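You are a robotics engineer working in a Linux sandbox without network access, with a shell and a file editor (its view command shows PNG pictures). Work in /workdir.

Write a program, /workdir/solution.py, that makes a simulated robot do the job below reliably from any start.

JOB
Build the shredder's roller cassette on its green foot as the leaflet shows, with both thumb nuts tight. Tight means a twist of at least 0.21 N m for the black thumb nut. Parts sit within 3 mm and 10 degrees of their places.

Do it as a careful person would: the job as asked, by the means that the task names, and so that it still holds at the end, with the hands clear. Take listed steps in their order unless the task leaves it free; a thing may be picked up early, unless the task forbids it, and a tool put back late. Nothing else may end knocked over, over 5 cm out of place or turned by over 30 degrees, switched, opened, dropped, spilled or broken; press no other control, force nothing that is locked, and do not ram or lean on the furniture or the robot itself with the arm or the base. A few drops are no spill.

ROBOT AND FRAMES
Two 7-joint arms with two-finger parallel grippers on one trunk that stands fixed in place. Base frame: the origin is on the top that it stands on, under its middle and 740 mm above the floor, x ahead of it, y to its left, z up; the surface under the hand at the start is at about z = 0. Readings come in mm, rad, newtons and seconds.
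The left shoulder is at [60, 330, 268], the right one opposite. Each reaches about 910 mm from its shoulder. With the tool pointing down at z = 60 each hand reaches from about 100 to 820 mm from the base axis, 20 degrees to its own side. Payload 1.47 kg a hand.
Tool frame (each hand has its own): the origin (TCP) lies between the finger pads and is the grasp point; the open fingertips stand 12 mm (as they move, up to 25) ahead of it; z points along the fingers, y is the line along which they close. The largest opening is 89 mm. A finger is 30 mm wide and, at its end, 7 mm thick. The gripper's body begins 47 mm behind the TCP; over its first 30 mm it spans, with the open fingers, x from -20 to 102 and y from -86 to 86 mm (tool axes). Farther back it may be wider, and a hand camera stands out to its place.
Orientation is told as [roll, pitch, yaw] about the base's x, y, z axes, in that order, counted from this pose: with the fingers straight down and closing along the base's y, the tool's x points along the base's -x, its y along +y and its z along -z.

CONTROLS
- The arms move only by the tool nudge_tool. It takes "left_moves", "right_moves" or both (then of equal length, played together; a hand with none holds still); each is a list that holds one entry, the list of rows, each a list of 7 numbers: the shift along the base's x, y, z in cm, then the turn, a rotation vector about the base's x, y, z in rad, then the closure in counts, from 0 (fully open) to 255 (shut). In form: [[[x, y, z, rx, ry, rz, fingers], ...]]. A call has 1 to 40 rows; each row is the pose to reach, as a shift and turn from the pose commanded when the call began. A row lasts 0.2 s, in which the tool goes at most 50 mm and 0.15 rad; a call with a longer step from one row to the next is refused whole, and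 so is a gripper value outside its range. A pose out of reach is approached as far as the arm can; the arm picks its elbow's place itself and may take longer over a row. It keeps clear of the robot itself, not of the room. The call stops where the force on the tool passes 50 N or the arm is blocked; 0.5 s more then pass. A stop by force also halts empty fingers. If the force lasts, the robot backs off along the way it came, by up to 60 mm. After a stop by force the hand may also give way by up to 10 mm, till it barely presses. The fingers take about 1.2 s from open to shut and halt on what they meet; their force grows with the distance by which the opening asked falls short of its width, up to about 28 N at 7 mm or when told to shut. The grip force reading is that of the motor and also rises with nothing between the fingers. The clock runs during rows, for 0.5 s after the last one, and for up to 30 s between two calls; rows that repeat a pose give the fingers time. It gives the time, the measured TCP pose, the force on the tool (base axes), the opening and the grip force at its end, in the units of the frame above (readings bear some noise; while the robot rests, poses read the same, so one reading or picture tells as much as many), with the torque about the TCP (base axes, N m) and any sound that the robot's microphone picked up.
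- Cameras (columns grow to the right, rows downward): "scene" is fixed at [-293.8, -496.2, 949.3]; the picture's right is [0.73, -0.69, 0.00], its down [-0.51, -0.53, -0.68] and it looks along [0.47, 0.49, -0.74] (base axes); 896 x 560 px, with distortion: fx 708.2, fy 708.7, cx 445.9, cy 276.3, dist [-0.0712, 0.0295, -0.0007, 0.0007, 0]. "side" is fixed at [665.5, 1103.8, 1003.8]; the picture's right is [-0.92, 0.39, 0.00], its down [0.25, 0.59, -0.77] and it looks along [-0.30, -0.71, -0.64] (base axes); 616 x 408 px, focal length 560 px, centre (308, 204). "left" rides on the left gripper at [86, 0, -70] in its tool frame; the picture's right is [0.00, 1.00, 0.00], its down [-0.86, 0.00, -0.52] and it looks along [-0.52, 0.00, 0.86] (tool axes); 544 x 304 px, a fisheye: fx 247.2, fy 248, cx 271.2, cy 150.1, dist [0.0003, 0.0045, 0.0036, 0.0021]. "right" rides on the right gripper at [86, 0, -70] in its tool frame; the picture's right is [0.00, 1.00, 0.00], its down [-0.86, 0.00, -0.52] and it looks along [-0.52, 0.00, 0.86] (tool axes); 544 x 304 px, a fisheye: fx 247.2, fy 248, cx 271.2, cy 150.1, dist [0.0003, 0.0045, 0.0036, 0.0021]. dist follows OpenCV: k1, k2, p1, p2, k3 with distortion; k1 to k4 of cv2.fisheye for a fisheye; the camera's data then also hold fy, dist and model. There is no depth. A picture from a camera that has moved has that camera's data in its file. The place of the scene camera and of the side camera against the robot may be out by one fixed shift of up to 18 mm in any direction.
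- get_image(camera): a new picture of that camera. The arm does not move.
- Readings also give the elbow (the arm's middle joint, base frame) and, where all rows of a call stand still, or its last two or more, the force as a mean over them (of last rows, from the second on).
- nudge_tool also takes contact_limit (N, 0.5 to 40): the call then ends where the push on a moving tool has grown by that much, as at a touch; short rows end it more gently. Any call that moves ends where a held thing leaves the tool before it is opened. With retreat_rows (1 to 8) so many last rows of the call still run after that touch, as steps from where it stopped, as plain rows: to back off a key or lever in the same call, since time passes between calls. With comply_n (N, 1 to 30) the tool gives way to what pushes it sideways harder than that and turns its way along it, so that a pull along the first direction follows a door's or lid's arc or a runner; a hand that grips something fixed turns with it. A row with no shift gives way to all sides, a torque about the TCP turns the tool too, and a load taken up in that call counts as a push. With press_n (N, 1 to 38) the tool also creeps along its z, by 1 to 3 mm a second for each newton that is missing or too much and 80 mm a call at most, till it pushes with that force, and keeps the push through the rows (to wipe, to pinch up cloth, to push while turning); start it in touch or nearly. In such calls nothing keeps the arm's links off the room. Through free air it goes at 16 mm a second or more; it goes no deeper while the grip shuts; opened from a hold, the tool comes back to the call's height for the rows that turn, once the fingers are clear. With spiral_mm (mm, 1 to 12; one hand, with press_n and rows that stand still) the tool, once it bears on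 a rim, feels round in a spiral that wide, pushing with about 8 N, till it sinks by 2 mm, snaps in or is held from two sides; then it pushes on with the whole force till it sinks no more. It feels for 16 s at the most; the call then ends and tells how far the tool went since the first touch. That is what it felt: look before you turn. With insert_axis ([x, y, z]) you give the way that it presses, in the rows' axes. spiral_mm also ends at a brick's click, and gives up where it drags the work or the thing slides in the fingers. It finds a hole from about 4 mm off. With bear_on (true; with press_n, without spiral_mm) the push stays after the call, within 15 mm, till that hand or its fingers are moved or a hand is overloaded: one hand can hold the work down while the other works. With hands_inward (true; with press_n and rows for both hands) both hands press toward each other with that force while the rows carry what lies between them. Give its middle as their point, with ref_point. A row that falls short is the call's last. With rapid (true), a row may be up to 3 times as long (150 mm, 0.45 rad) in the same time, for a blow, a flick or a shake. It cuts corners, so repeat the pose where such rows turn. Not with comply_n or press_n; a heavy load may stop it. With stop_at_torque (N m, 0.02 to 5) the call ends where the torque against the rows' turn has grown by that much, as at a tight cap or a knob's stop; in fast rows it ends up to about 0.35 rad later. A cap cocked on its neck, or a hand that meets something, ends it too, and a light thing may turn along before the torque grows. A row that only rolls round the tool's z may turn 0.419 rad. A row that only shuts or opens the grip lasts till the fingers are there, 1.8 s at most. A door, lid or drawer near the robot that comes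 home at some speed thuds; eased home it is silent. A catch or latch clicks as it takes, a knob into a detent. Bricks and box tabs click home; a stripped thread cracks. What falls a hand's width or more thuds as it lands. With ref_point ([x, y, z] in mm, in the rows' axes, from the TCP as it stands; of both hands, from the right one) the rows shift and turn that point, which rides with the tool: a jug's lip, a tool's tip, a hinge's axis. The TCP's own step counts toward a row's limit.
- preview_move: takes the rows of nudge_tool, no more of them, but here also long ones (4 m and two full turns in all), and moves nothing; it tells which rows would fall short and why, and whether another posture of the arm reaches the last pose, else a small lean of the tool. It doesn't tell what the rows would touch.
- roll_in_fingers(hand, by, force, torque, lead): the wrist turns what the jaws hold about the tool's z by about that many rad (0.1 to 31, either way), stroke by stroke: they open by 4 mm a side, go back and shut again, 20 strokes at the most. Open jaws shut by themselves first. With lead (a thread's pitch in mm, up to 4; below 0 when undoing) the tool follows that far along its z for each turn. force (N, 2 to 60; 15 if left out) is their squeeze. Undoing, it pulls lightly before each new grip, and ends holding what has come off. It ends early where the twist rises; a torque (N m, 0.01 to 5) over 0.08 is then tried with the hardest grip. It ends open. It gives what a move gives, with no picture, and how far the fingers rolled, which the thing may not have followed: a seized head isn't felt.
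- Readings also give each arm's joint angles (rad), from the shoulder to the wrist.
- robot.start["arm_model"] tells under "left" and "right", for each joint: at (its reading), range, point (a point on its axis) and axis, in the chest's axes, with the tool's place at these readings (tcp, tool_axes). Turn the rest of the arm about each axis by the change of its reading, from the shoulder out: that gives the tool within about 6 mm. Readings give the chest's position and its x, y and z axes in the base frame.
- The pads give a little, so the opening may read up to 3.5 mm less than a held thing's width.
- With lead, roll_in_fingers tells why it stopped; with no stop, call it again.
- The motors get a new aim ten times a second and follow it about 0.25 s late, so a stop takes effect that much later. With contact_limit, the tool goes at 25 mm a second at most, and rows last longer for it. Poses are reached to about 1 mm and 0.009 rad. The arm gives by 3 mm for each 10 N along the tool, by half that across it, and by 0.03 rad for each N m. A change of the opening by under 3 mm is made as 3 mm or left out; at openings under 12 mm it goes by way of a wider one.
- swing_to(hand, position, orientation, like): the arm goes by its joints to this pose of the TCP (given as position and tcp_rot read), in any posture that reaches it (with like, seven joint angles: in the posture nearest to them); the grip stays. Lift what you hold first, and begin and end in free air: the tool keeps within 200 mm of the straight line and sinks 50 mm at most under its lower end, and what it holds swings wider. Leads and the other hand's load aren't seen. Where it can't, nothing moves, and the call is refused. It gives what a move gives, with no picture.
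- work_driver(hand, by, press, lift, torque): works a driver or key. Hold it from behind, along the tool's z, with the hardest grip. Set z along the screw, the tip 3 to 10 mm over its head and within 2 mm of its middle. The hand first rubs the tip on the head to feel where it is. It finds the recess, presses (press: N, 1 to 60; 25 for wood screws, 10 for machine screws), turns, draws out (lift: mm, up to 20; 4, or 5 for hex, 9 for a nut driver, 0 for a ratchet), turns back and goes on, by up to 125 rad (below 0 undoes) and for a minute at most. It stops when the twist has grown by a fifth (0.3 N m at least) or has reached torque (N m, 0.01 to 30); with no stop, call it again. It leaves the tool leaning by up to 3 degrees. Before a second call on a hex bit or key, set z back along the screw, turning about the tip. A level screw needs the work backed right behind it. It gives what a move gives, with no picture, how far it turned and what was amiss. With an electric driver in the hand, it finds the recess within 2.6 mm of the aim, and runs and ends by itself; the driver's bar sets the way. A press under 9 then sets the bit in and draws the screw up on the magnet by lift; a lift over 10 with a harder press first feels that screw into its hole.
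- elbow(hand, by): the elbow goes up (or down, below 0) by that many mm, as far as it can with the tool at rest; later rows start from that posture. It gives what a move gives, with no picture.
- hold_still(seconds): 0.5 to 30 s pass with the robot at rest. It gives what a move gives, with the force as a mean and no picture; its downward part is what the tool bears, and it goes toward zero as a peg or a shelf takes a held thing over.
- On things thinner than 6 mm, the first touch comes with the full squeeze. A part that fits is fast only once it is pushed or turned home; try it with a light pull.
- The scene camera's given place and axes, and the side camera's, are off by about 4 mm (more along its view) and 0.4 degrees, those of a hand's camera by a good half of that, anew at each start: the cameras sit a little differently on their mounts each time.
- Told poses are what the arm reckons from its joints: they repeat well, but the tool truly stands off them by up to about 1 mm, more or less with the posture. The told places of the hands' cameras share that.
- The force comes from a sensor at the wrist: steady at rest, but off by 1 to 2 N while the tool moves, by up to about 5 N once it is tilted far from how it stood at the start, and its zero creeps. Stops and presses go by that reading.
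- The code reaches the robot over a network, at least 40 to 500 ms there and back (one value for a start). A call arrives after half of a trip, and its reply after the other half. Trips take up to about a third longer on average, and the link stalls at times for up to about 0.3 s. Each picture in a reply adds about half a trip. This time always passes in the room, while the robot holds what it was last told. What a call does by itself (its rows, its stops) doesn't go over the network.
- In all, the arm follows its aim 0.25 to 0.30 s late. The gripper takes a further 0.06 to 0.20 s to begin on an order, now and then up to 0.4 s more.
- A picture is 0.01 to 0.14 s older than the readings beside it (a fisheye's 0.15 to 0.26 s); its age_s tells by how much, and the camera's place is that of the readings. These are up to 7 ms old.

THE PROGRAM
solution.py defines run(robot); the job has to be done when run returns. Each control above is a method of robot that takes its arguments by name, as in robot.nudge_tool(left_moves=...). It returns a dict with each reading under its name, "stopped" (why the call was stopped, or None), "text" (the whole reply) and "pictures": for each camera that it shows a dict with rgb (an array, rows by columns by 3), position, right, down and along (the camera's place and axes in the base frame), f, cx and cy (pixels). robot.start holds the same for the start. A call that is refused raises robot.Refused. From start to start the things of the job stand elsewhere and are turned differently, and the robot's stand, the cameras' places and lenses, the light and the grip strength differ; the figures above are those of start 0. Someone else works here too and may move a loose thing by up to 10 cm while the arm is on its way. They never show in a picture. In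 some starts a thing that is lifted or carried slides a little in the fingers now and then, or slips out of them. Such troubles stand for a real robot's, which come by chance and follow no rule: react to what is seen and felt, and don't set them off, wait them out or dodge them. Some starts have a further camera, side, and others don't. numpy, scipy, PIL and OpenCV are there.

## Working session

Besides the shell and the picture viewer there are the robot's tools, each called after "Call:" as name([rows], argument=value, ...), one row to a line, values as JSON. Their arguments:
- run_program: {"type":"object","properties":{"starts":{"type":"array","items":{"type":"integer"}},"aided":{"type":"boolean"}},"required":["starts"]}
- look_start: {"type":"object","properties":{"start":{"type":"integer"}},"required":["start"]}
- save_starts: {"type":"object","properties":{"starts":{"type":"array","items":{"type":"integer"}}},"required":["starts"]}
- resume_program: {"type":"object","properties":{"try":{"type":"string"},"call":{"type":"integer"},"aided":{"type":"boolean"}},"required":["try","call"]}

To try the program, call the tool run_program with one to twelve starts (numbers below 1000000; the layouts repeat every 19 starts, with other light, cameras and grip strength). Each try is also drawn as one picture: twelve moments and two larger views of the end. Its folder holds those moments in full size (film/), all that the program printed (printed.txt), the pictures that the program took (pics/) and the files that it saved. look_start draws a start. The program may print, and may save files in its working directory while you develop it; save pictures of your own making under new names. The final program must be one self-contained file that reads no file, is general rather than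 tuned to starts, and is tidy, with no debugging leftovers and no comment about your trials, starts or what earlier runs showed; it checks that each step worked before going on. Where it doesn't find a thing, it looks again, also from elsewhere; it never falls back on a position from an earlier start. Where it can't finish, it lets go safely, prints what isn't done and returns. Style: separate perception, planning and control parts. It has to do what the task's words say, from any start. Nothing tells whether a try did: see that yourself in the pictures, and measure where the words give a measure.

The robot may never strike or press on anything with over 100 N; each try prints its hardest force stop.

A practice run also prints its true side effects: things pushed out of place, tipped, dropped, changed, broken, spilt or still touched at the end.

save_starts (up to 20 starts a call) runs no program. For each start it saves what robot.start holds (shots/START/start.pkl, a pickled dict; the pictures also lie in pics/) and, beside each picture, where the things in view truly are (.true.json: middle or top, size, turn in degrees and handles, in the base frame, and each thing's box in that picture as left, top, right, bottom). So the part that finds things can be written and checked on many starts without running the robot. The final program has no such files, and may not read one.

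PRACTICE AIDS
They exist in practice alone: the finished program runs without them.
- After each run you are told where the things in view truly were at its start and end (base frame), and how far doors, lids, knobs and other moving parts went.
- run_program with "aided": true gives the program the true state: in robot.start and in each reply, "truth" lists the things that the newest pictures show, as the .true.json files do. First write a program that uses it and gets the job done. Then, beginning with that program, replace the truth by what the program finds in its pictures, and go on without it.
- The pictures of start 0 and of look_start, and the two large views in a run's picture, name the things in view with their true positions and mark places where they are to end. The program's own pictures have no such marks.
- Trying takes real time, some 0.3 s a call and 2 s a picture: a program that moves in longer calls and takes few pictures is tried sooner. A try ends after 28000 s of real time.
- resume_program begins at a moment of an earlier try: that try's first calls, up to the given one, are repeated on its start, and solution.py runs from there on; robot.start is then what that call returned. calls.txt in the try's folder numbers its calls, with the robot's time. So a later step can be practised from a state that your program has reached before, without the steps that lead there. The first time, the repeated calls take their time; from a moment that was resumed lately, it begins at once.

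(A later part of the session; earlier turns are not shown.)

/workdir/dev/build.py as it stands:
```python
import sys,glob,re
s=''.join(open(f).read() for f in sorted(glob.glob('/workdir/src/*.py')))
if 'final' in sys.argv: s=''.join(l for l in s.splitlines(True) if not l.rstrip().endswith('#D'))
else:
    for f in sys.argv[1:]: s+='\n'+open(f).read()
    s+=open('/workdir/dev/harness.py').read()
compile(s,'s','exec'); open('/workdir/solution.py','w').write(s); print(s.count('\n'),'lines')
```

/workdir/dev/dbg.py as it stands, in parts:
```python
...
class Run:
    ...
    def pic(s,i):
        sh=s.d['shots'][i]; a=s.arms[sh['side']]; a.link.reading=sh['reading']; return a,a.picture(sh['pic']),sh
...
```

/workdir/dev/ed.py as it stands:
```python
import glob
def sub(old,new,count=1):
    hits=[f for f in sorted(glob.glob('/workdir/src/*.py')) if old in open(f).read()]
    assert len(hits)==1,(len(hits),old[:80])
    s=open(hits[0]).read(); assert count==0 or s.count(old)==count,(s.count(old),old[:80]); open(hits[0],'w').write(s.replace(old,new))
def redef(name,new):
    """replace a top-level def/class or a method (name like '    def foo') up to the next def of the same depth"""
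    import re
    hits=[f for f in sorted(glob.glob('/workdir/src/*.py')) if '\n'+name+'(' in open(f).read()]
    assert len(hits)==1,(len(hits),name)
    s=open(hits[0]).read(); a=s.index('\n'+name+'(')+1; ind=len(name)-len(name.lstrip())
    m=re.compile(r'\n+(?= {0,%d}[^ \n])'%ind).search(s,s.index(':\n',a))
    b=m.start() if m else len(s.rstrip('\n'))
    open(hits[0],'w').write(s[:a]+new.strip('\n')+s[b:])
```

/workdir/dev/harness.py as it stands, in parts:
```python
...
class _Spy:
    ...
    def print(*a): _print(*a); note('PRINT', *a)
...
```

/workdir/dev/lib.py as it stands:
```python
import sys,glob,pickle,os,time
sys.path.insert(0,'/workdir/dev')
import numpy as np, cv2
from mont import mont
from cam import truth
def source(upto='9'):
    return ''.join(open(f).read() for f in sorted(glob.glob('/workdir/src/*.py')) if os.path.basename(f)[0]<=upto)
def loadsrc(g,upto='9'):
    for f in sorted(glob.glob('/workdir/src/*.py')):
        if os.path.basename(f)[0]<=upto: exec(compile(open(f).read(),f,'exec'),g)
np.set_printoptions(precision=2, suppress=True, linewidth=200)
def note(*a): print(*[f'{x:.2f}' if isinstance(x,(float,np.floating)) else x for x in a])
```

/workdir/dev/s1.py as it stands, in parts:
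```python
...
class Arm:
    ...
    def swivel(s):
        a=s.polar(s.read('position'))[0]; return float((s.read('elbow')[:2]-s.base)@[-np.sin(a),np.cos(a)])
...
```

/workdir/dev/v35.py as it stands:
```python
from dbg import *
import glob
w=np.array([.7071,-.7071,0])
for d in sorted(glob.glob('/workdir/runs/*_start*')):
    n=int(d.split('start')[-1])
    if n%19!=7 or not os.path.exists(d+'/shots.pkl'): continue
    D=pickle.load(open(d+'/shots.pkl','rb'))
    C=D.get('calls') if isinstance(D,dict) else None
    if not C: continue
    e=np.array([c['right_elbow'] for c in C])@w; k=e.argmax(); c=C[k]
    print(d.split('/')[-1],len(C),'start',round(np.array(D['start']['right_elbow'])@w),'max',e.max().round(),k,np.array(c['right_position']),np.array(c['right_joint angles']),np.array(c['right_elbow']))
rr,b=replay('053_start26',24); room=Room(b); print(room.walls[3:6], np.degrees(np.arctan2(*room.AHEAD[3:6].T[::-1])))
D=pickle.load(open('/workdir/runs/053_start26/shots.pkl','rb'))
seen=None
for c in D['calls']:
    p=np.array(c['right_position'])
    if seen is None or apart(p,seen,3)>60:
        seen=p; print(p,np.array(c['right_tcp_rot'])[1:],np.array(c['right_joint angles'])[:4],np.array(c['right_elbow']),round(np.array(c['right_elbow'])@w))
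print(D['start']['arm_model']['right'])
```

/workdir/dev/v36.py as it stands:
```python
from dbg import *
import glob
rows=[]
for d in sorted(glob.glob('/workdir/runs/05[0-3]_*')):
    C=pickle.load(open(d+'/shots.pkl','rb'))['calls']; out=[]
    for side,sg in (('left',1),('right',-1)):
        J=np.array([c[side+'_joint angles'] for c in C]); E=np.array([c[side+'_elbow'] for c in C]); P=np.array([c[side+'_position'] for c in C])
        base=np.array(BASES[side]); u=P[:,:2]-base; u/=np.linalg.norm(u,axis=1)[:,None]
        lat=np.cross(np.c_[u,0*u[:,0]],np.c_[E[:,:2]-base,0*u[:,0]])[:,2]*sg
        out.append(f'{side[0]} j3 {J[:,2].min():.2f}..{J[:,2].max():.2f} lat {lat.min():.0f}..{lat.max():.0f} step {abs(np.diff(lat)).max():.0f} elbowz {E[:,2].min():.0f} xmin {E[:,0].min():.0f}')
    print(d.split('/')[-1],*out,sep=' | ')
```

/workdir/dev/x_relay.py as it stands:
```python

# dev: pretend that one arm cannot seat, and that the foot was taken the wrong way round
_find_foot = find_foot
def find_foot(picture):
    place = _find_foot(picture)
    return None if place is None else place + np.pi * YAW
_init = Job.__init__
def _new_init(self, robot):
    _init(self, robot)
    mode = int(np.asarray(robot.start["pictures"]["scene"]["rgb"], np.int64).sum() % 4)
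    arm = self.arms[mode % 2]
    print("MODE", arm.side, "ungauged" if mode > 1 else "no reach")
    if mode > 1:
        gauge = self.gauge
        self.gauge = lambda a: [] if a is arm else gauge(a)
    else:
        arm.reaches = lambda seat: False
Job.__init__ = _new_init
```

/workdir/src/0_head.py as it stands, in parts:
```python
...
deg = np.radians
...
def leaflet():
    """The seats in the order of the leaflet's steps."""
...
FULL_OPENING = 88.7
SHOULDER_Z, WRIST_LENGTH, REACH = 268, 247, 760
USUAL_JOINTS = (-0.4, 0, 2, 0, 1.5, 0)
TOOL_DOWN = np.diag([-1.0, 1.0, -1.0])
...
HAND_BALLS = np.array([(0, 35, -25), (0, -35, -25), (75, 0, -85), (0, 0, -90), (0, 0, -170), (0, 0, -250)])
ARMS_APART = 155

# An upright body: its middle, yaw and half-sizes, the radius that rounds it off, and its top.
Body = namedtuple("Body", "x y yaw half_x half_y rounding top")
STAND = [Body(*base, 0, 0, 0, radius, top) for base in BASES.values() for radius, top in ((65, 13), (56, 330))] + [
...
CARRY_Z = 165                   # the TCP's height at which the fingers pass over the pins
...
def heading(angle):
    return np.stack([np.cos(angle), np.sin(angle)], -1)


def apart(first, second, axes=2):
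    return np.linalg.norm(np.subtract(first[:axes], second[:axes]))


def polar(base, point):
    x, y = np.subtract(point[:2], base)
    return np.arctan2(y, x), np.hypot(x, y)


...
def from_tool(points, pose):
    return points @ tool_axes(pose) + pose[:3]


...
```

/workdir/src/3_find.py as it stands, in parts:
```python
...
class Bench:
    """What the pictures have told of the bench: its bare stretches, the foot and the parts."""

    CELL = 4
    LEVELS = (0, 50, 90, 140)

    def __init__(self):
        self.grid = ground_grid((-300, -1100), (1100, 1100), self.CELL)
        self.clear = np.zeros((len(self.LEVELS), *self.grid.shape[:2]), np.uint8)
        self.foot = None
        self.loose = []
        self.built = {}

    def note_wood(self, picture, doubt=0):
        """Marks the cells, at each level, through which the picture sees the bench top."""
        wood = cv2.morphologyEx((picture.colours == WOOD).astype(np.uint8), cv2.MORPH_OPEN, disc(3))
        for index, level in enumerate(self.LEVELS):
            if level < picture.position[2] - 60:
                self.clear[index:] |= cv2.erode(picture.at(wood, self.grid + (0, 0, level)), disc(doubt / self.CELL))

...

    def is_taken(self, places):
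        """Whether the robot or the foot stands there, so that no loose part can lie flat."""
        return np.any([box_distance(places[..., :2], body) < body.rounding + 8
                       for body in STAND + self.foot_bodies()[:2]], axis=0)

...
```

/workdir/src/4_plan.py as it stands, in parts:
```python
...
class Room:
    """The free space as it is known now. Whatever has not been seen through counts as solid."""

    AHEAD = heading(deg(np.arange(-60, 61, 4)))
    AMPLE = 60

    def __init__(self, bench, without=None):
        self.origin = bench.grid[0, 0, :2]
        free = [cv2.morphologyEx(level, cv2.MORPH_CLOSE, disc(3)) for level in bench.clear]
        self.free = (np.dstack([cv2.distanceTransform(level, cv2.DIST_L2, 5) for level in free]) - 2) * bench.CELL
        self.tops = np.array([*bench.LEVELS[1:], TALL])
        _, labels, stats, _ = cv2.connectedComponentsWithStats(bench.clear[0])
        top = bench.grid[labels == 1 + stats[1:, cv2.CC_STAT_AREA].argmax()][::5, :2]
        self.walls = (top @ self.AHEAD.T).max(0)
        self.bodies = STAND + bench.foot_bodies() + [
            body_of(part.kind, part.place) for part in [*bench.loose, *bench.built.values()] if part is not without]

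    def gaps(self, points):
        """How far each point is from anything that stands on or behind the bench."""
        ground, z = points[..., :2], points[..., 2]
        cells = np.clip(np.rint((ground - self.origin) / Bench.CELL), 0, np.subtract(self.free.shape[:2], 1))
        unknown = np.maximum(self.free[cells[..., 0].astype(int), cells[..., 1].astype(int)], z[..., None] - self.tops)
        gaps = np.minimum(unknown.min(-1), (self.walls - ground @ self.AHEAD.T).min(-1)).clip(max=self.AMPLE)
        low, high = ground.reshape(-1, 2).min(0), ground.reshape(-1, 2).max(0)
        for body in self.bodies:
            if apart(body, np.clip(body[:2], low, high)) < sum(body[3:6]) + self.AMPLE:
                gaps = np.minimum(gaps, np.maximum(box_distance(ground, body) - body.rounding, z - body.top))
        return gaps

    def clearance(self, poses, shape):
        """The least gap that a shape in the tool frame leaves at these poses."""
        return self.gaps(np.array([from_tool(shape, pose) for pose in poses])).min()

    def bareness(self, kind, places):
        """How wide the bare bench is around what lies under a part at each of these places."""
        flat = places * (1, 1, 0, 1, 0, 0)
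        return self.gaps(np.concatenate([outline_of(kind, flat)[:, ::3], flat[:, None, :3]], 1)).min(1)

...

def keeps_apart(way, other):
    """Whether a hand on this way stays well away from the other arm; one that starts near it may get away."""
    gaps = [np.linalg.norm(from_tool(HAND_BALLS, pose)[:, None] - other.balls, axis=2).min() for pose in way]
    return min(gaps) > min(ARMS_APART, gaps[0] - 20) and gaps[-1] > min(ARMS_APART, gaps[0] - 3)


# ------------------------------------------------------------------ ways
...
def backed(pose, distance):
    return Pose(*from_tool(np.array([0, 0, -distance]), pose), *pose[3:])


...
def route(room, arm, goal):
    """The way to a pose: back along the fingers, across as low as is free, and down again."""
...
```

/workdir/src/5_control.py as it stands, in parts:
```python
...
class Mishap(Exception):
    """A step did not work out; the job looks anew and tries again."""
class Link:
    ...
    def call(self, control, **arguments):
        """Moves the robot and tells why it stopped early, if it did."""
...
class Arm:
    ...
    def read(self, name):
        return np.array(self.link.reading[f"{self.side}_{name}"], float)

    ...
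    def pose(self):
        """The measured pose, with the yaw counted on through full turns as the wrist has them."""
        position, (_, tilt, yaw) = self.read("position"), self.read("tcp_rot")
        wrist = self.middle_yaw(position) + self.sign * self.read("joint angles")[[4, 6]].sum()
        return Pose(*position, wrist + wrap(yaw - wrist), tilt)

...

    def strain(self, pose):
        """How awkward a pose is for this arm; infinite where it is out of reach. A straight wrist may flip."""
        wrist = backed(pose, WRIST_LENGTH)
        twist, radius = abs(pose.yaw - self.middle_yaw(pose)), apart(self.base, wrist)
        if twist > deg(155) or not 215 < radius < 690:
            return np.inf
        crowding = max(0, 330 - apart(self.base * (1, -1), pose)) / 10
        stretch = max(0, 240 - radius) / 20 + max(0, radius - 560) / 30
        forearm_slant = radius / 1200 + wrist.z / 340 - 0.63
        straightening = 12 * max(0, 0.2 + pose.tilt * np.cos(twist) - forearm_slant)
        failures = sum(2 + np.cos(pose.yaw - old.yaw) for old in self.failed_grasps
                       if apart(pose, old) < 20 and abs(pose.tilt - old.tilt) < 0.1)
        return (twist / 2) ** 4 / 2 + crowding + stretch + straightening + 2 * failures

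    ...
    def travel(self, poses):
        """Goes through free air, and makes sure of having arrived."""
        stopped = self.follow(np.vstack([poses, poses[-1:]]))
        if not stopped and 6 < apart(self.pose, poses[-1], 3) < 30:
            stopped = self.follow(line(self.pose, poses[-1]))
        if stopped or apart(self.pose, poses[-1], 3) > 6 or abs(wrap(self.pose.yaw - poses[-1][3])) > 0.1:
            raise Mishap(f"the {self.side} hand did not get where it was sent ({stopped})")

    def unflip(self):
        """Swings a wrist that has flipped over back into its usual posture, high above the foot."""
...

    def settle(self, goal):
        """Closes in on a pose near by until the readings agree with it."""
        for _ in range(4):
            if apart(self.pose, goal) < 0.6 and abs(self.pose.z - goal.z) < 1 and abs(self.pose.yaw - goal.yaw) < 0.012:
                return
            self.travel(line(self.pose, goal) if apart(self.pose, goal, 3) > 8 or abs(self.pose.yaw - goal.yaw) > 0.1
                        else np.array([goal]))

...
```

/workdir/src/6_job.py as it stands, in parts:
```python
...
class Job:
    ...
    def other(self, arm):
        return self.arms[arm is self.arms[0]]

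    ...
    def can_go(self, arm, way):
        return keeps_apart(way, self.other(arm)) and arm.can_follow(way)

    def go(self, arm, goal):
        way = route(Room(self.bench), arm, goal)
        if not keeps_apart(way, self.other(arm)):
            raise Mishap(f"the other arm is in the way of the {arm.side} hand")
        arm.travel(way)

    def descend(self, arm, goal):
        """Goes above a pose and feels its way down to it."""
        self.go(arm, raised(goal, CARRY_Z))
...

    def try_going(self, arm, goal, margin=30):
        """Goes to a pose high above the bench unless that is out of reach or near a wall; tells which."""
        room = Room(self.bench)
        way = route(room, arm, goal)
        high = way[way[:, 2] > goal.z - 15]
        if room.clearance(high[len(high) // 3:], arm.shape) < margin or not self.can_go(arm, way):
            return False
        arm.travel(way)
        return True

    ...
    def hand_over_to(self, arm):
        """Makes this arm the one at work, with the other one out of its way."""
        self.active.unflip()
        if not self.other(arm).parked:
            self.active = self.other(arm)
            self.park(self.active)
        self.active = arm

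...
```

```bash
cd /workdir/dev; cat > e_gen4.py <<'E'
from ed import *
sub('''    def settle(self, goal):''','''    def raise_elbow(self):
        """Brings an elbow that has drifted sideways back up, where it keeps off the walls and the leaflet."""
        bearing = polar(self.base, backed(self.pose, WRIST_LENGTH))[0]
        aside = (self.read("elbow")[:2] - self.base) @ heading(bearing + np.pi / 2)
        if abs(aside) > 70 and self.pose.z > CARRY_Z - 10:
            self.link.call("elbow", hand=self.side, by=300)
            note("  elbow", self.side, aside, (self.read("elbow")[:2] - self.base) @ heading(bearing + np.pi / 2))  #D

    def settle(self, goal):''')
sub('''        arm.travel(way)
        return True
''','''        arm.travel(way)
        arm.raise_elbow()
        return True
''')
sub('''        self.active.unflip()
''','''        self.active.unflip()
        self.active.raise_elbow()
''')
E
python3 e_gen4.py; cd ..; python3 dev/build.py dev/x_relay.py
```

```text
1971 lines
```

Call:
run_program(starts=[26,11], aided=true)

```text
start 26: the program ran to its end; ended at 1621 s after 843 calls; force stops 0; side effects: none; picture: runs/055_start26/film.png
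truly, at the start (base frame, mm): cream gear middle [447.0, 406.0, 6.0], turned 132.0 degrees; cream gear middle [652.0, 267.0, 6.0], turned 133.0 degrees; black gear cover middle [11.0, 174.0, 4.0], turned 141.0 degrees; ribbed steel ring middle [488.0, 582.0, 6.0], turned 61.0 degrees; blue spacer middle [56.0, -101.0, 6.0], turned -13.0 degrees; ribbed steel ring middle [312.0, 534.0, 6.0], turned -35.0 degrees; blue spacer middle [218.0, 295.0, 6.0], turned 121.0 degrees; ribbed steel ring middle [610.0, 395.0, 6.0], turned 94.0 degrees; blue spacer middle [158.0, 166.0, 6.0], turned -92.0 degrees; ribbed steel ring middle [642.0, 553.0, 6.0], turned -98.0 degrees; blue spacer middle [200.0, 119.0, 6.0], turned -63.0 degrees; ribbed steel ring middle [283.0, 351.0, 6.0], turned 160.0 degrees; blue spacer middle [131.0, -2.0, 6.0], turned 134.0 degrees; green end plate middle [240.0, -176.0, 5.0], turned -44.0 degrees; bronze bush middle [559.0, 442.0, 9.0], turned 121.0 degrees; bronze bush middle [371.0, 387.0, 9.0], turned 166.0 degrees
truly, at the end (base frame, mm): cream gear middle [355.0, 242.0, 24.0], turned 165.0 degrees; cream gear middle [324.0, 211.0, 24.0], turned 175.0 degrees; black gear cover middle [340.0, 226.0, 35.0], turned -135.0 degrees; ribbed steel ring middle [355.0, 242.0, 45.0], turned 45.0 degrees; blue spacer middle [324.0, 211.0, 89.0], turned 63.0 degrees; ribbed steel ring middle [324.0, 211.0, 56.0], turned -4.0 degrees; blue spacer middle [356.0, 242.0, 78.0], turned 165.0 degrees; ribbed steel ring middle [355.0, 242.0, 67.0], turned 165.0 degrees; blue spacer middle [355.0, 242.0, 56.0], turned -62.0 degrees; ribbed steel ring middle [355.0, 242.0, 89.0], turned -71.0 degrees; blue spacer middle [324.0, 211.0, 45.0], turned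 -9.0 degrees; ribbed steel ring middle [324.0, 211.0, 78.0], turned 176.0 degrees; blue spacer middle [325.0, 210.0, 67.0], turned 173.0 degrees; green end plate middle [339.0, 226.0, 101.0], turned 45.0 degrees; bronze bush middle [355.0, 242.0, 106.0], turned 121.0 degrees; bronze bush middle [324.0, 211.0, 106.0], turned 151.0 degrees
MODE right ungauged
Trying again, as the end plate is no longer where it was.
A thumb nut is tightened to 0.30 N m.
A thumb nut is tightened to 0.30 N m.
The cassette is built and both thumb nuts are tight.
sim 1621 s, real 1317 s, cpu 89 s, 843 calls, 140 pics

start 11: the program ran to its end; ended at 1198 s after 565 calls; force stops 0; side effects: none; picture: runs/055_start11/film.png
truly, at the start (base frame, mm): cream gear middle [271.0, -39.0, 6.0], turned 114.0 degrees; cream gear middle [135.0, -163.0, 6.0], turned 34.0 degrees; black gear cover middle [175.0, -514.0, 4.0], turned 28.0 degrees; ribbed steel ring middle [139.0, -5.0, 6.0], turned 100.0 degrees; blue spacer middle [487.0, -200.0, 6.0], turned -95.0 degrees; ribbed steel ring middle [456.0, -347.0, 6.0], turned -172.0 degrees; blue spacer middle [179.0, -267.0, 6.0], turned 87.0 degrees; ribbed steel ring middle [235.0, 66.0, 6.0], turned 78.0 degrees; blue spacer middle [336.0, -616.0, 6.0], turned -77.0 degrees; ribbed steel ring middle [367.0, 69.0, 6.0], turned -13.0 degrees; blue spacer middle [280.0, -678.0, 6.0], turned 103.0 degrees; ribbed steel ring middle [612.0, 40.0, 6.0], turned -172.0 degrees; blue spacer middle [167.0, -347.0, 6.0], turned 34.0 degrees; green end plate middle [459.0, -592.0, 5.0], turned -108.0 degrees; bronze bush middle [334.0, -505.0, 9.0], turned -150.0 degrees; bronze bush middle [442.0, -38.0, 9.0], turned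 74.0 degrees
truly, at the end (base frame, mm): cream gear middle [330.0, -228.0, 24.0], turned 90.0 degrees; cream gear middle [330.0, -272.0, 24.0], turned 40.0 degrees; black gear cover middle [330.0, -250.0, 35.0], turned 90.0 degrees; ribbed steel ring middle [330.0, -272.0, 78.0], turned -138.0 degrees; blue spacer middle [330.0, -271.0, 67.0], turned -94.0 degrees; ribbed steel ring middle [330.0, -272.0, 56.0], turned -138.0 degrees; blue spacer middle [330.0, -228.0, 78.0], turned 116.0 degrees; ribbed steel ring middle [330.0, -228.0, 67.0], turned 91.0 degrees; blue spacer middle [330.0, -272.0, 45.0], turned -16.0 degrees; ribbed steel ring middle [330.0, -228.0, 45.0], turned -31.0 degrees; blue spacer middle [330.0, -227.0, 56.0], turned 179.0 degrees; ribbed steel ring middle [330.0, -228.0, 89.0], turned -148.0 degrees; blue spacer middle [330.0, -272.0, 89.0], turned 48.0 degrees; green end plate middle [330.0, -250.0, 101.0], turned -90.0 degrees; bronze bush middle [330.0, -272.0, 106.0], turned -120.0 degrees; bronze bush middle [330.0, -228.0, 106.0], turned 75.0 degrees
MODE left no reach
A thumb nut is tightened to 0.25 N m.
A thumb nut is tightened to 0.25 N m.
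The cassette is built and both thumb nuts are tight.
sim 1198 s, real 1075 s, cpu 49 s, 565 calls, 85 pics
```

```bash
cd /workdir/dev; sed -i "s/05\[0-3\]_\*/055_*/" v36.py; python3 v36.py; python3 v35.py | grep 055; grep -c "  elbow" ../runs/055*/log.txt; grep "  elbow" ../runs/055_start26/log.txt | tr '\n' ';' | cut -c1-900; echo; grep -v "    pic\|    truth\|  elbow" ../runs/055_start26/log.txt | awk '/STEP end plate/{c++} /STEP bush/{c=0} c>=1' | head -70 | cut -c1-170
```

```text
055_start11 | l j3 -0.55..0.65 lat -100..203 step 238 elbowz 468 xmin -108 | r j3 -0.62..1.68 lat -216..106 step 189 elbowz 393 xmin -157
055_start26 | l j3 -3.01..0.54 lat -291..133 step 263 elbowz 303 xmin -227 | r j3 -0.50..0.96 lat -178..162 step 163 elbowz 410 xmin -166
055_start26 561 start 291 max 412.0 366 [116.9 -71.4 259.8] [ 1.55 -0.87 -0.15  2.65 -0.12  1.25  0.13] [  63.  -520.1  497.1]
../runs/055_start11/log.txt:15
../runs/055_start26/log.txt:98
  elbow left -94.63 -77.35;  elbow left -77.33 -48.21;  elbow left 83.07 56.50;  elbow left 128.62 39.24;  elbow left 119.63 71.90;  elbow left -249.02 -56.15;  elbow left -159.98 -67.43;  elbow left -156.54 -113.21;  elbow left -112.39 -113.23;  elbow left -132.28 -76.62;  elbow left -76.67 -34.67;  elbow left -91.22 -60.43;  elbow left -112.52 -50.57;  elbow left -118.46 -62.03;  elbow left -207.30 -155.10;  elbow left -155.11 -145.85;  elbow left -254.73 -237.13;  elbow left -237.21 -237.27;  elbow left -231.13 -120.96;  elbow left -189.62 -115.74;  elbow left -188.33 -114.64;  elbow left -114.68 -115.98;  elbow left -226.59 -99.11;  elbow left -99.12 -99.90;  elbow left -99.88 -99.88;  elbow left -99.88 -99.88;  elbow left -99.88 -99.88;  elbow left -99.88 -99.88;  elbow left -99.88 -99.88;  elbow left -99.88 -99.88;  elbow left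 -99.88 -99.88;  elbow left -99.88 -99.88;  elbow left -

STEP end plate 0 96 721.10
  unreachable left [ 211.58 -148.68   24.05    2.38    0.  ]
  unreachable left [ 197.16 -134.81   24.05    2.38    0.  ]
  unreachable left [ 225.99 -162.54   24.05    2.38    0.  ]
  unreachable left [ 211.58 -148.68   24.05   -0.77    0.  ]
  unreachable left [ 222.45 -159.13   26.78    2.38    0.22]
  unreachable left [ 225.99 -162.54   24.05   -0.77    0.  ]
  unreachable left [ 208.03 -145.26   26.78    2.38    0.22]
  unreachable left [ 197.16 -134.81   24.05    2.38    0.  ]
  unreachable left [ 193.61 -131.4    26.78    2.38    0.22]
  unreachable left [ 207.91 -145.16   26.78    2.38   -0.22]
  unreachable left [ 222.45 -159.13   26.78   -0.77   -0.22]
  parked left True [278.3 641.3]
PRINT Trying again, as the end plate is no longer where it was.
STEP end plate 0 96 753.20
  stray end plate [ 243.03 -174.96   25.58] 0.94/0/0 0.94/0/0 0.94/0/0 0.94/0/0 0.93/0/0
  level? [0.7  0.63]
  STRAY end plate [ 240.53 -174.96    0.08    0.81    0.      0.  ]
  parked right True [ 337.9 -245.4]
  unreachable left [ 237.08 -171.65   28.19    2.38    0.4 ]
  unreachable left [ 237.08 -171.65   28.19   -0.77   -0.4 ]
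  unreachable left [ 219.05 -154.33   28.19    2.38    0.4 ]
  unreachable left [ 237.11 -171.68   28.66    2.38    0.6 ]
  unreachable left [ 180.68 -117.46   24.13    2.38    0.  ]
  unreachable left [ 221.94 -157.1    28.19   -0.77   -0.4 ]
  unreachable left [ 201.02 -137.01   28.19    2.38    0.4 ]
  unreachable left [ 189.68 -126.11   26.66    2.38   -0.2 ]
  unreachable left [ 177.44 -114.36   26.66    2.38    0.2 ]
  unreachable left [ 234.41 -169.09   26.66    2.38    0.2 ]
  unreachable left [ 205.04 -140.86   28.19    2.38   -0.4 ]
  unreachable left [ 187.01 -123.54   28.19    2.38   -0.4 ]
  parked left True [277.5 640.5]
  parked right True [ 337.1 -245.4]
  parked left True [277.8 640.9]
  parked right True [ 337.2 -246. ]
  parked left True [277.5 641.5]
  parked right True [ 337.6 -245.2]
  unreachable left [ 240.18 -174.63   26.66   -0.77   -0.2 ]
  unreachable left [ 225.73 -160.75   26.66    2.38   -0.2 ]
  unreachable left [ 240.18 -174.63   26.66    2.38    0.2 ]
    preview left hand would fall short: row 15, 16, 17 (row 15: the arm would meet the robot's body; short by 40.0 mm and 0.0 rad; another posture of the arm reaches the 
  unreachable left [ 219.09 -154.36   28.66    2.38    0.6 ]
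  unreachable left [ 237.08 -171.65   28.19    2.38    0.4 ]
  parked left True [278.2 640.8]
  grip 50.0 28.0 [-0.9   0.16 -0.46  0.    0.  ]
  righting [ 237.3  -171.86   26.66   -3.91    0.2 ] 0.20 3.40
  carry 13 58.21
    stop 587 stopped in row 10 (right hand): the force on the tool changed by as much as was asked; the commanded pose now lies on the row's line, as far along as the too
  stray end plate [182.9  -14.93  27.06] 0.94/0/0 0.94/0/0 0.94/0/0 0.94/0/0 0.94/0/0
  level? [0.7  0.68]
  STRAY end plate [181.9  -16.93   0.06   1.27   0.     0.  ]
  parked right True [ 337.3 -244.8]
  grip 50.0 25.2 [-0.5   0.43  0.59  0.   -0.  ]
  righting [181.9  -16.93  24.11   2.84   0.  ] 0.00 0.74
  carry 8 56.73
    stop 617 stopped in row 10 (left hand): the force on the tool changed by as much as was asked; the commanded pose now lies on the row's line, as far along as the tool
  stray end plate [226.07  38.71  21.84] 0.94/0/0 0.94/0/0 0.94/0/0 0.94/0/0 0.94/0/0
  level? [0.7 0.9]
  STRAY end plate [226.79  39.55   0.     1.46   0.     0.  ]
  closer [226.7   39.48   0.     1.46   0.     0.  ] [226.7   39.48  24.05   3.03   0.  ] 66 1.63
  grip 50.0 27.6 [ 0.2  -0.18 -0.45 -0.01  0.  ]
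  carry 24 55.60
  in hand [0.71 0.6  0.76 0.53 0.52] [ 1.12  0.25  0.08 -0.22 -0.01]
  lowered 96.38 [-0.2   0.3  -0.62 -0.   -0.  ]
  on pins 1 0.94 0.96 [-0.08  0.32 -0.17] -0.07
```

```bash
cd /workdir/dev; cat > e_gen5.py <<'E'
from ed import *
sub('''SHOULDER_Z, WRIST_LENGTH, REACH = 268, 247, 760
''','''SHOULDER_Z, UPPER_ARM, FOREARM, WRIST_OFFSET, WRIST_LENGTH, REACH = 268, 298, 351, 76, 247, 760
''')
sub('''ARMS_APART = 155
''','''ARMS_APART = 155
# How far the elbow's joint keeps from a wall: the forearm stands out behind it, and it may swivel.
ELBOW_ROOM = 190
''')
sub('''    AHEAD = heading(deg(np.arange(-60, 61, 4)))
    AMPLE = 60
''','''    AMPLE = 60
''')
sub('''        _, labels, stats, _ = cv2.connectedComponentsWithStats(bench.clear[0])
        top = bench.grid[labels == 1 + stats[1:, cv2.CC_STAT_AREA].argmax()][::5, :2]
        self.walls = (top @ self.AHEAD.T).max(0)
''','''        self.walls = bench.walls()
''')
sub('(self.walls - ground @ self.AHEAD.T)','(self.walls - ground @ Bench.AHEAD.T)')
sub('''    LEVELS = (0, 50, 90, 140)
''','''    LEVELS = (0, 50, 90, 140)
    AHEAD = heading(deg(np.arange(-60, 61, 4)))
''')
sub('''    def is_taken(self, places):''','''    def walls(self):
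        """How far the bench is seen to go in each direction ahead of the robot. A wall may stand there."""
        _, labels, stats, _ = cv2.connectedComponentsWithStats(self.clear[0])
        top = self.grid[labels == 1 + stats[1:, cv2.CC_STAT_AREA].argmax()][::5, :2]
        return (top @ self.AHEAD.T).max(0)

    def is_taken(self, places):''')
redef('def keeps_apart','''
def keeps_clear(arm, way, other, walls):
    """Whether the hand keeps off the other arm, and the elbow off the walls. What starts too near may get away."""
    balls = other.balls
    gaps = [min(np.linalg.norm(from_tool(HAND_BALLS, pose)[:, None] - balls, axis=2).min() - ARMS_APART,
                (walls - Bench.AHEAD @ arm.elbow_at(pose)).min() - ELBOW_ROOM) for pose in way]
    return min(gaps) > min(0, gaps[0] - 20) and gaps[-1] > min(0, gaps[0] - 3)
''')
sub('''    def strain(self, pose):''','''    def elbow_at(self, pose):
        """The spot over which the raised elbow stands with the hand at this pose."""
        wrist = backed(pose, WRIST_LENGTH)
        bearing, radius = polar(self.base, wrist)
        slope, span = polar((WRIST_OFFSET, SHOULDER_Z), (radius, wrist.z))
        slope += np.arccos(np.clip((UPPER_ARM ** 2 + span ** 2 - FOREARM ** 2) / (2 * UPPER_ARM * span), -1, 1))
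        return self.base + UPPER_ARM * np.cos(slope) * heading(bearing)

    def strain(self, pose):''')
sub('return keeps_apart(way, self.other(arm)) and','return keeps_clear(arm, way, self.other(arm), self.bench.walls()) and')
sub('''        if not keeps_apart(way, self.other(arm)):
            raise Mishap(f"the other arm is in the way of the {arm.side} hand")
''','''        if not keeps_clear(arm, way, self.other(arm), self.bench.walls()):
            raise Mishap(f"the {arm.side} arm has no room to get there")
''')
E
python3 e_gen5.py; cat > v37.py <<'E'
from dbg import *
import glob
for d in sorted(glob.glob('/workdir/runs/05[015]_*')):
    r=Run(d.split('/')[-1]); C=r.d['calls']; out=[]
    w0=r.job.bench.walls(); b=r.job.bench
    for i in range(18): b.note_wood(r.pic(i)[1])
    w1=b.walls()
    for a in r.job.arms:
        g=[];err=[]
        for k,c in enumerate(C):
            a.link.reading=c; e=a.elbow_at(a.pose); g.append(((w0 if k<10 else w1)-Bench.AHEAD@e).min()-ELBOW_ROOM); err.append(apart(e,c[a.side+'_elbow']))
        out.append(f'{a.side} min {min(g):.0f}@{np.argmin(g)} n<0 {sum(np.array(g)<0)} err med {np.median(err):.0f}')
    print(d.split('/')[-1],*out,w0[3:5].round(),w1[3:5].round())
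E
python3 v37.py
```

```text
050_start45 left min 373@37 n<0 0 err med 101 right min -104@209 n<0 5 err med 27 [543. 554.] [549. 556.]
050_start51 left min 398@199 n<0 0 err med 28 right min 250@62 n<0 0 err med 100 [849. 867.] [932. 945.]
050_start52 left min 408@98 n<0 0 err med 27 right min 239@20 n<0 0 err med 147 [815. 834.] [888. 903.]
050_start53 left min 399@165 n<0 0 err med 23 right min 239@20 n<0 0 err med 108 [810. 819.] [888. 903.]
050_start54 left min 276@324 n<0 0 err med 38 right min 260@78 n<0 0 err med 153 [824. 830.] [897. 907.]
050_start55 left min 378@289 n<0 0 err med 28 right min 204@52 n<0 0 err med 101 [810. 820.] [891. 906.]
050_start56 left min 346@201 n<0 0 err med 27 right min 324@21 n<0 0 err med 132 [931. 941.] [962. 972.]
050_start57 left min 316@53 n<0 0 err med 24 right min 356@413 n<0 0 err med 42 [984. 991.] [ 995. 1003.]
050_start58 left min 396@217 n<0 0 err med 22 right min 329@21 n<0 0 err med 112 [911. 918.] [968. 978.]
050_start59 left min 356@192 n<0 0 err med 52 right min 213@61 n<0 0 err med 166 [838. 844.] [894. 904.]
050_start60 left min 343@146 n<0 0 err med 66 right min 307@191 n<0 0 err med 103 [906. 912.] [968. 978.]
050_start61 left min 369@234 n<0 0 err med 37 right min 277@256 n<0 0 err med 186 [892. 898.] [962. 972.]
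051_start62 left min 371@147 n<0 0 err med 17 right min 202@73 n<0 0 err med 51 [902. 909.] [965. 975.]
051_start63 left min 354@271 n<0 0 err med 20 right min 322@91 n<0 0 err med 69 [914. 921.] [962. 972.]
051_start64 left min 375@212 n<0 0 err med 97 right min -136@122 n<0 19 err med 33 [515. 556.] [537. 556.]
051_start65 left min 368@201 n<0 0 err med 11 right min 284@20 n<0 0 err med 107 [854. 867.] [929. 942.]
051_start66 left min 381@162 n<0 0 err med 8 right min 318@21 n<0 0 err med 43 [890. 898.] [956. 967.]
051_start67 left min 353@45 n<0 0 err med 293 right min 210@19 n<0 0 err med 115 [791. 799.] [853. 866.]
051_start68 left min 144@6 n<0 0 err med 22 right min 322@196 n<0 0 err med 54 [1177. 1172.] [1180. 1175.]
051_start69 left min 369@131 n<0 0 err med 29 right min 269@90 n<0 0 err med 104 [890. 895.] [962. 972.]
051_start70 left min 386@44 n<0 0 err med 15 right min 252@60 n<0 0 err med 112 [881. 890.] [932. 945.]
051_start71 left min 412@160 n<0 0 err med 32 right min 244@20 n<0 0 err med 134 [815. 825.] [893. 908.]
051_start72 left min 399@225 n<0 0 err med 18 right min 233@20 n<0 0 err med 224 [831. 843.] [885. 900.]
051_start73 left min 334@44 n<0 0 err med 24 right min 224@66 n<0 0 err med 147 [824. 830.] [897. 907.]
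055_start11 left min 156@7 n<0 0 err med 78 right min 322@190 n<0 0 err med 32 [1172. 1166.] [1176. 1172.]
055_start26 left min 378@31 n<0 0 err med 84 right min -192@9 n<0 19 err med 36 [511. 560.] [545. 560.]
```

```bash
cd /workdir/dev; cat > v38.py <<'E'
from dbg import *
for n in ('050_start45','051_start64','055_start26'):
    r=Run(n); C=r.d['calls']; b=r.job.bench; w0=b.walls()
    for i in range(18): b.note_wood(r.pic(i)[1])
    w1=b.walls(); a=r.job.arms[1]; last=None
    print(n,w0[:8].round(),w1[:8].round())
    for k,c in enumerate(C):
        a.link.reading=c; e=a.elbow_at(a.pose); g=((w0 if k<10 else w1)-Bench.AHEAD@e)-ELBOW_ROOM
        if g.min()<0 and (last is None or apart(last,a.pose,3)>20):
            last=a.pose; print(k,np.array(a.pose),e,np.array(c['right_elbow']),np.array(c['right_joint angles'])[:4],g.min().round(),g.argmin()*4-60)
E
python3 v38.py
```

```text
050_start45 [550. 550. 548. 543. 554. 621. 686. 748.] [566. 563. 557. 549. 556. 623. 688. 750.]
16 [290.    -3.2  344.5   -2.18   0.65] [ -40.83 -473.25] [ -78.1 -424.9  513.8] [ 0.68 -0.77  0.24  2.6 ] -13.0 -60
209 [  57.6  -103.1   164.5    -4.19    0.  ] [  62.   -519.19] [-200.  -439.2  363. ] [ 0.54 -1.36  0.88  2.83] -104.0 -60
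210 [  57.   -102.2    88.7    -4.19    0.  ] [  61.84 -469.65] [ -86.1 -466.9  489. ] [ 0.94 -0.85  0.81  3.01] -61.0 -60
211 [  54.9  -100.9    60.8    -4.19    0.  ] [  62.3  -433.17] [ -39.1 -436.9  526.9] [ 1.07 -0.63  0.72  3.05] -30.0 -60
220 [ 193.   -128.6   164.7    -0.77    0.  ] [ -34.58 -472.59] [ -50.  -463.9  510. ] [ 0.91 -0.8   0.08  2.88] -16.0 -60
051_start64 [402. 442. 480. 515. 556. 617. 678. 735.] [533. 537. 539. 537. 556. 620. 684. 745.]
0 [346.3  -80.7  399.6   -2.42   0.1 ] [  14.05 -369.99] [  -9.9 -340.9  557.2] [ 0.36 -0.41  0.27  1.95] -115.0 -60
13 [289.4   -2.5  345.6   -2.18   0.65] [ -40.76 -473.88] [ -89.7 -414.1  510.9] [ 0.6  -0.78  0.3   2.59] -47.0 -60
122 [  54.   -100.9   164.9    -4.19    0.  ] [  64.97 -516.13] [-212.8 -423.1  340. ] [ 0.47 -1.43  0.91  2.81] -136.0 -60
123 [  53.9  -101.3    88.     -4.19    0.  ] [  63.79 -466.72] [ -83.9 -466.   490.1] [ 0.95 -0.84  0.82  3.  ] -93.0 -60
124 [  55.   -100.2    61.2    -4.19    0.  ] [  62.23 -432.67] [ -30.9 -436.8  530.9] [ 1.1  -0.62  0.68  3.05] -63.0 -60
125 [ 55.4  -99.3   26.8   -4.19  -0.01] [  60.8  -376.08] [   0.2 -377.9  555.9] [ 1.11 -0.38  0.67  3.06] -13.0 -60
245 [ 215.8  -153.4   164.8    -0.77   -0.  ] [ -57.74 -464.03] [  -6.  -506.   499.1] [ 1.13 -0.85 -0.28  2.88] -30.0 -60
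246 [ 216.9  -154.3    86.5    -0.77    0.01] [ -24.14 -423.23] [  16.9 -458.1  533.1] [ 1.11 -0.64 -0.35  3.02] -11.0 -60
247 [ 217.6  -154.3    59.1    -0.76   -0.  ] [  -0.29 -397.49] [  32.  -428.1  548.1] [ 1.11 -0.51 -0.36  3.05] -1.0 -60
055_start26 [388. 427. 470. 511. 560. 626. 692. 754.] [559. 557. 552. 545. 560. 626. 689. 749.]
0 [346.4  -81.2  400.    -2.42   0.1 ] [  13.72 -370.19] [  -8. -345.  557.] [ 0.4  -0.41  0.24  1.96] -129.0 -60
8 [289.6   -1.3  344.8   -2.19   0.1 ] [  31.93 -370.22] [  -3.1 -344.   559. ] [ 0.51 -0.37  0.37  2.07] -138.0 -60
253 [ 211.7  -149.    164.6    -0.76    0.  ] [ -54.03 -466.06] [ -49.1 -471.1  507. ] [ 0.9  -0.82 -0.03  2.89] -8.0 -60
259 [210.1  -82.2  259.8   -2.11   0.1 ] [ -23.96 -468.5 ] [ -70.9 -434.   513.9] [ 0.74 -0.77  0.22  2.6 ] -25.0 -60
292 [278.4  -19.2  345.    -2.19   0.65] [ -50.95 -488.25] [ -49.9 -473.1  504. ] [ 0.92 -0.83  0.03  2.65] -29.0 -60
321 [225.3  -93.   345.1   -2.18   0.1 ] [ -29.17 -457.86] [ -44.1 -448.1  521. ] [ 0.87 -0.73  0.06  2.35] -13.0 -60
351 [ 217.1 -153.   165.    -3.9    0.2] [ -22.99 -474.23] [-147.9 -379.8  475.1] [ 0.38 -0.94  0.63  2.86] -31.0 -60
365 [225.   -38.   260.1   -2.09   0.1 ] [   3.41 -430.16] [  55.  -453.8  539.2] [ 1.41 -0.6  -0.29  2.49] -6.0 -60
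366 [116.9  -71.4  259.8   -1.79   0.1 ] [  19.88 -512.47] [  63.  -520.1  497.1] [ 1.55 -0.87 -0.15  2.65] -85.0 -60
```

```bash
cd /workdir/dev; cat > e_gen6.py <<'E'
from ed import *
sub('''    AMPLE = 60
''','''    AHEAD = heading(deg(np.arange(-60, 61, 4)))
    AMPLE = 60
''')
sub('''        self.walls = bench.walls()
''','''        _, labels, stats, _ = cv2.connectedComponentsWithStats(bench.clear[0])
        top = bench.grid[labels == 1 + stats[1:, cv2.CC_STAT_AREA].argmax()][::5, :2]
        self.walls = (top @ self.AHEAD.T).max(0)
''')
sub('(self.walls - ground @ Bench.AHEAD.T)','(self.walls - ground @ self.AHEAD.T)')
sub('''    LEVELS = (0, 50, 90, 140)
    AHEAD = heading(deg(np.arange(-60, 61, 4)))
''','''    LEVELS = (0, 50, 90, 140)
''')
sub('''    def walls(self):
        """How far the bench is seen to go in each direction ahead of the robot. A wall may stand there."""
        _, labels, stats, _ = cv2.connectedComponentsWithStats(self.clear[0])
        top = self.grid[labels == 1 + stats[1:, cv2.CC_STAT_AREA].argmax()][::5, :2]
        return (top @ self.AHEAD.T).max(0)

''','')
redef('def keeps_clear','''
def keeps_apart(way, other):
    """Whether a hand on this way stays well away from the other arm; one that starts near it may get away."""
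    gaps = [np.linalg.norm(from_tool(HAND_BALLS, pose)[:, None] - other.balls, axis=2).min() for pose in way]
    return min(gaps) > min(ARMS_APART, gaps[0] - 20) and gaps[-1] > min(ARMS_APART, gaps[0] - 3)
''')
sub('return keeps_clear(arm, way, self.other(arm), self.bench.walls()) and','return keeps_apart(way, self.other(arm)) and')
sub('''        if not keeps_clear(arm, way, self.other(arm), self.bench.walls()):
            raise Mishap(f"the {arm.side} arm has no room to get there")
''','''        if not keeps_apart(way, self.other(arm)):
            raise Mishap(f"the other arm is in the way of the {arm.side} hand")
''')
sub('''# How far the elbow's joint keeps from a wall: the forearm stands out behind it, and it may swivel.
ELBOW_ROOM = 190
''','')
sub('''    def bareness(self, kind, places):''','''    def elbow_gap(self, spot):
        """The gap that an elbow over this spot leaves to a wall that faces the robot."""
        return (self.walls - self.AHEAD @ spot)[self.AHEAD[:, 0] > 0.65].min() - ELBOW_SIZE

''' '''    def bareness(self, kind, places):''')
sub('''ARMS_APART = 155
''','''ARMS_APART = 155
ELBOW_SIZE = 150                # how far the forearm may stand out around the elbow's joint
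''')
# the raising goes to the job, which knows the room
s=open('/workdir/src/5_control.py').read(); a=s.index('    def raise_elbow'); b=s.index('    def settle'); open('/workdir/src/5_control.py','w').write(s[:a]+s[b:])
redef('    def try_going','''
    def raise_elbow(self, arm):
        """Brings an elbow that has drifted sideways back up, unless that takes it nearer to a wall."""
        now, up = arm.read("elbow")[:2], arm.elbow_at(arm.pose)
        if apart(now, up) > 80 and arm.pose.z > CARRY_Z - 10:
            room = Room(self.bench)
            if room.elbow_gap(up) > min(30, room.elbow_gap(now)):
                self.link.call("elbow", hand=arm.side, by=300)
                note("  elbow", arm.side, apart(now, up), apart(arm.read("elbow"), up))  #D

    def try_going(self, arm, goal, margin=30):
        """Goes to a pose high above the bench unless that is out of reach or near a wall; tells which."""
        room = Room(self.bench)
        way = route(room, arm, goal)
        high = way[way[:, 2] > goal.z - 15]
        gap = min(room.clearance(high[len(high) // 3:], arm.shape), room.elbow_gap(arm.elbow_at(goal)))
        if gap < margin or not self.can_go(arm, way):
            return False
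        arm.travel(way)
        self.raise_elbow(arm)
        return True
''')
sub('self.active.raise_elbow()','self.raise_elbow(self.active)')
E
python3 e_gen6.py; cd ..; sed -i 's/    mode = int(.*/    mode = 0/' dev/x_relay.py; python3 dev/build.py dev/x_relay.py; awk 'length>120' src/*.py | grep -v '#D'; grep -n "ELBOW_SIZE" -B6 -A3 src/0_head.py
```

```text
1986 lines
71-# The gripper's body and its camera: from and to along the tool's x, half-width, start behind the TCP.
72-HAND_BLOCKS = [(-22, 22, 52, 47), (-40, 40, 52, 65), (-58, -30, 18, 75), (20, 112, 25, 62), (100, 130, 25, 90),
73-               (-50, 50, 50, 170)]
74-# The middles of balls that cover the hand, and how far they keep from those of the other arm.
75-HAND_BALLS = np.array([(0, 35, -25), (0, -35, -25), (75, 0, -85), (0, 0, -90), (0, 0, -170), (0, 0, -250)])
76-ARMS_APART = 155
77:ELBOW_SIZE = 150                # how far the forearm may stand out around the elbow's joint
78-
79-# An upright body: its middle, yaw and half-sizes, the radius that rounds it off, and its top.
80-Body = namedtuple("Body", "x y yaw half_x half_y rounding top")
```

Call:
run_program(starts=[26,45], aided=true)

```text
start 26: the program ran to its end; ended at 1612 s after 727 calls; force stops 0; side effects: none; picture: runs/056_start26/film.png
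truly, at the start (base frame, mm): cream gear middle [447.0, 406.0, 6.0], turned 132.0 degrees; cream gear middle [652.0, 267.0, 6.0], turned 133.0 degrees; black gear cover middle [11.0, 174.0, 4.0], turned 141.0 degrees; ribbed steel ring middle [488.0, 582.0, 6.0], turned 61.0 degrees; blue spacer middle [56.0, -101.0, 6.0], turned -13.0 degrees; ribbed steel ring middle [312.0, 534.0, 6.0], turned -35.0 degrees; blue spacer middle [218.0, 295.0, 6.0], turned 121.0 degrees; ribbed steel ring middle [610.0, 395.0, 6.0], turned 94.0 degrees; blue spacer middle [158.0, 166.0, 6.0], turned -92.0 degrees; ribbed steel ring middle [642.0, 553.0, 6.0], turned -98.0 degrees; blue spacer middle [200.0, 119.0, 6.0], turned -63.0 degrees; ribbed steel ring middle [283.0, 351.0, 6.0], turned 160.0 degrees; blue spacer middle [131.0, -2.0, 6.0], turned 134.0 degrees; green end plate middle [240.0, -176.0, 5.0], turned -44.0 degrees; bronze bush middle [559.0, 442.0, 9.0], turned 121.0 degrees; bronze bush middle [371.0, 387.0, 9.0], turned 166.0 degrees
truly, at the end (base frame, mm): cream gear middle [355.0, 242.0, 24.0], turned 46.0 degrees; cream gear middle [324.0, 211.0, 24.0], turned -64.0 degrees; black gear cover middle [339.0, 226.0, 35.0], turned 45.0 degrees; ribbed steel ring middle [355.0, 242.0, 45.0], turned 48.0 degrees; blue spacer middle [324.0, 210.0, 45.0], turned 59.0 degrees; ribbed steel ring middle [324.0, 211.0, 56.0], turned -124.0 degrees; blue spacer middle [355.0, 242.0, 78.0], turned 120.0 degrees; ribbed steel ring middle [355.0, 242.0, 67.0], turned 107.0 degrees; blue spacer middle [324.0, 210.0, 89.0], turned -100.0 degrees; ribbed steel ring middle [355.0, 241.0, 89.0], turned -74.0 degrees; blue spacer middle [323.0, 211.0, 67.0], turned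 -108.0 degrees; ribbed steel ring middle [324.0, 210.0, 78.0], turned 116.0 degrees; blue spacer middle [355.0, 242.0, 56.0], turned 128.0 degrees; green end plate middle [339.0, 226.0, 101.0], turned -135.0 degrees; bronze bush middle [324.0, 210.0, 106.0], turned 58.0 degrees; bronze bush middle [355.0, 242.0, 106.0], turned 153.0 degrees
MODE left no reach
Trying again, as the other arm is in the way of the right hand.
Trying again, as the other arm is in the way of the right hand.
A thumb nut is tightened to 0.30 N m.
A thumb nut is tightened to 0.30 N m.
The cassette is built and both thumb nuts are tight.
sim 1611 s, real 1175 s, cpu 82 s, 727 calls, 100 pics

start 45: the program ran to its end; ended at 1636 s after 835 calls; force stops 0; side effects: none; picture: runs/056_start45/film.png
truly, at the start (base frame, mm): cream gear middle [447.0, 406.0, 6.0], turned 132.0 degrees; cream gear middle [652.0, 267.0, 6.0], turned 133.0 degrees; black gear cover middle [11.0, 174.0, 4.0], turned 141.0 degrees; ribbed steel ring middle [488.0, 582.0, 6.0], turned 61.0 degrees; blue spacer middle [56.0, -101.0, 6.0], turned -13.0 degrees; ribbed steel ring middle [312.0, 534.0, 6.0], turned -35.0 degrees; blue spacer middle [218.0, 295.0, 6.0], turned 121.0 degrees; ribbed steel ring middle [610.0, 395.0, 6.0], turned 94.0 degrees; blue spacer middle [158.0, 166.0, 6.0], turned -92.0 degrees; ribbed steel ring middle [642.0, 553.0, 6.0], turned -98.0 degrees; blue spacer middle [200.0, 119.0, 6.0], turned -63.0 degrees; ribbed steel ring middle [283.0, 351.0, 6.0], turned 160.0 degrees; blue spacer middle [131.0, -2.0, 6.0], turned 134.0 degrees; green end plate middle [240.0, -176.0, 5.0], turned -44.0 degrees; bronze bush middle [559.0, 442.0, 9.0], turned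 121.0 degrees; bronze bush middle [371.0, 387.0, 9.0], turned 166.0 degrees
truly, at the end (base frame, mm): cream gear middle [355.0, 242.0, 24.0], turned 165.0 degrees; cream gear middle [324.0, 211.0, 24.0], turned -67.0 degrees; black gear cover middle [339.0, 226.0, 35.0], turned -135.0 degrees; ribbed steel ring middle [355.0, 242.0, 45.0], turned 45.0 degrees; blue spacer middle [324.0, 210.0, 45.0], turned 61.0 degrees; ribbed steel ring middle [324.0, 211.0, 56.0], turned -65.0 degrees; blue spacer middle [324.0, 211.0, 89.0], turned 60.0 degrees; ribbed steel ring middle [355.0, 242.0, 67.0], turned 165.0 degrees; blue spacer middle [355.0, 242.0, 78.0], turned -102.0 degrees; ribbed steel ring middle [355.0, 242.0, 89.0], turned 162.0 degrees; blue spacer middle [324.0, 210.0, 67.0], turned -108.0 degrees; ribbed steel ring middle [324.0, 211.0, 78.0], turned 115.0 degrees; blue spacer middle [355.0, 242.0, 56.0], turned 126.0 degrees; green end plate middle [339.0, 226.0, 101.0], turned 45.0 degrees; bronze bush middle [324.0, 211.0, 106.0], turned 59.0 degrees; bronze bush middle [355.0, 242.0, 106.0], turned 154.0 degrees
MODE left no reach
A thumb nut is tightened to 0.30 N m.
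A thumb nut is tightened to 0.27 N m.
The cassette is built and both thumb nuts are tight.
sim 1636 s, real 1204 s, cpu 98 s, 835 calls, 132 pics
```

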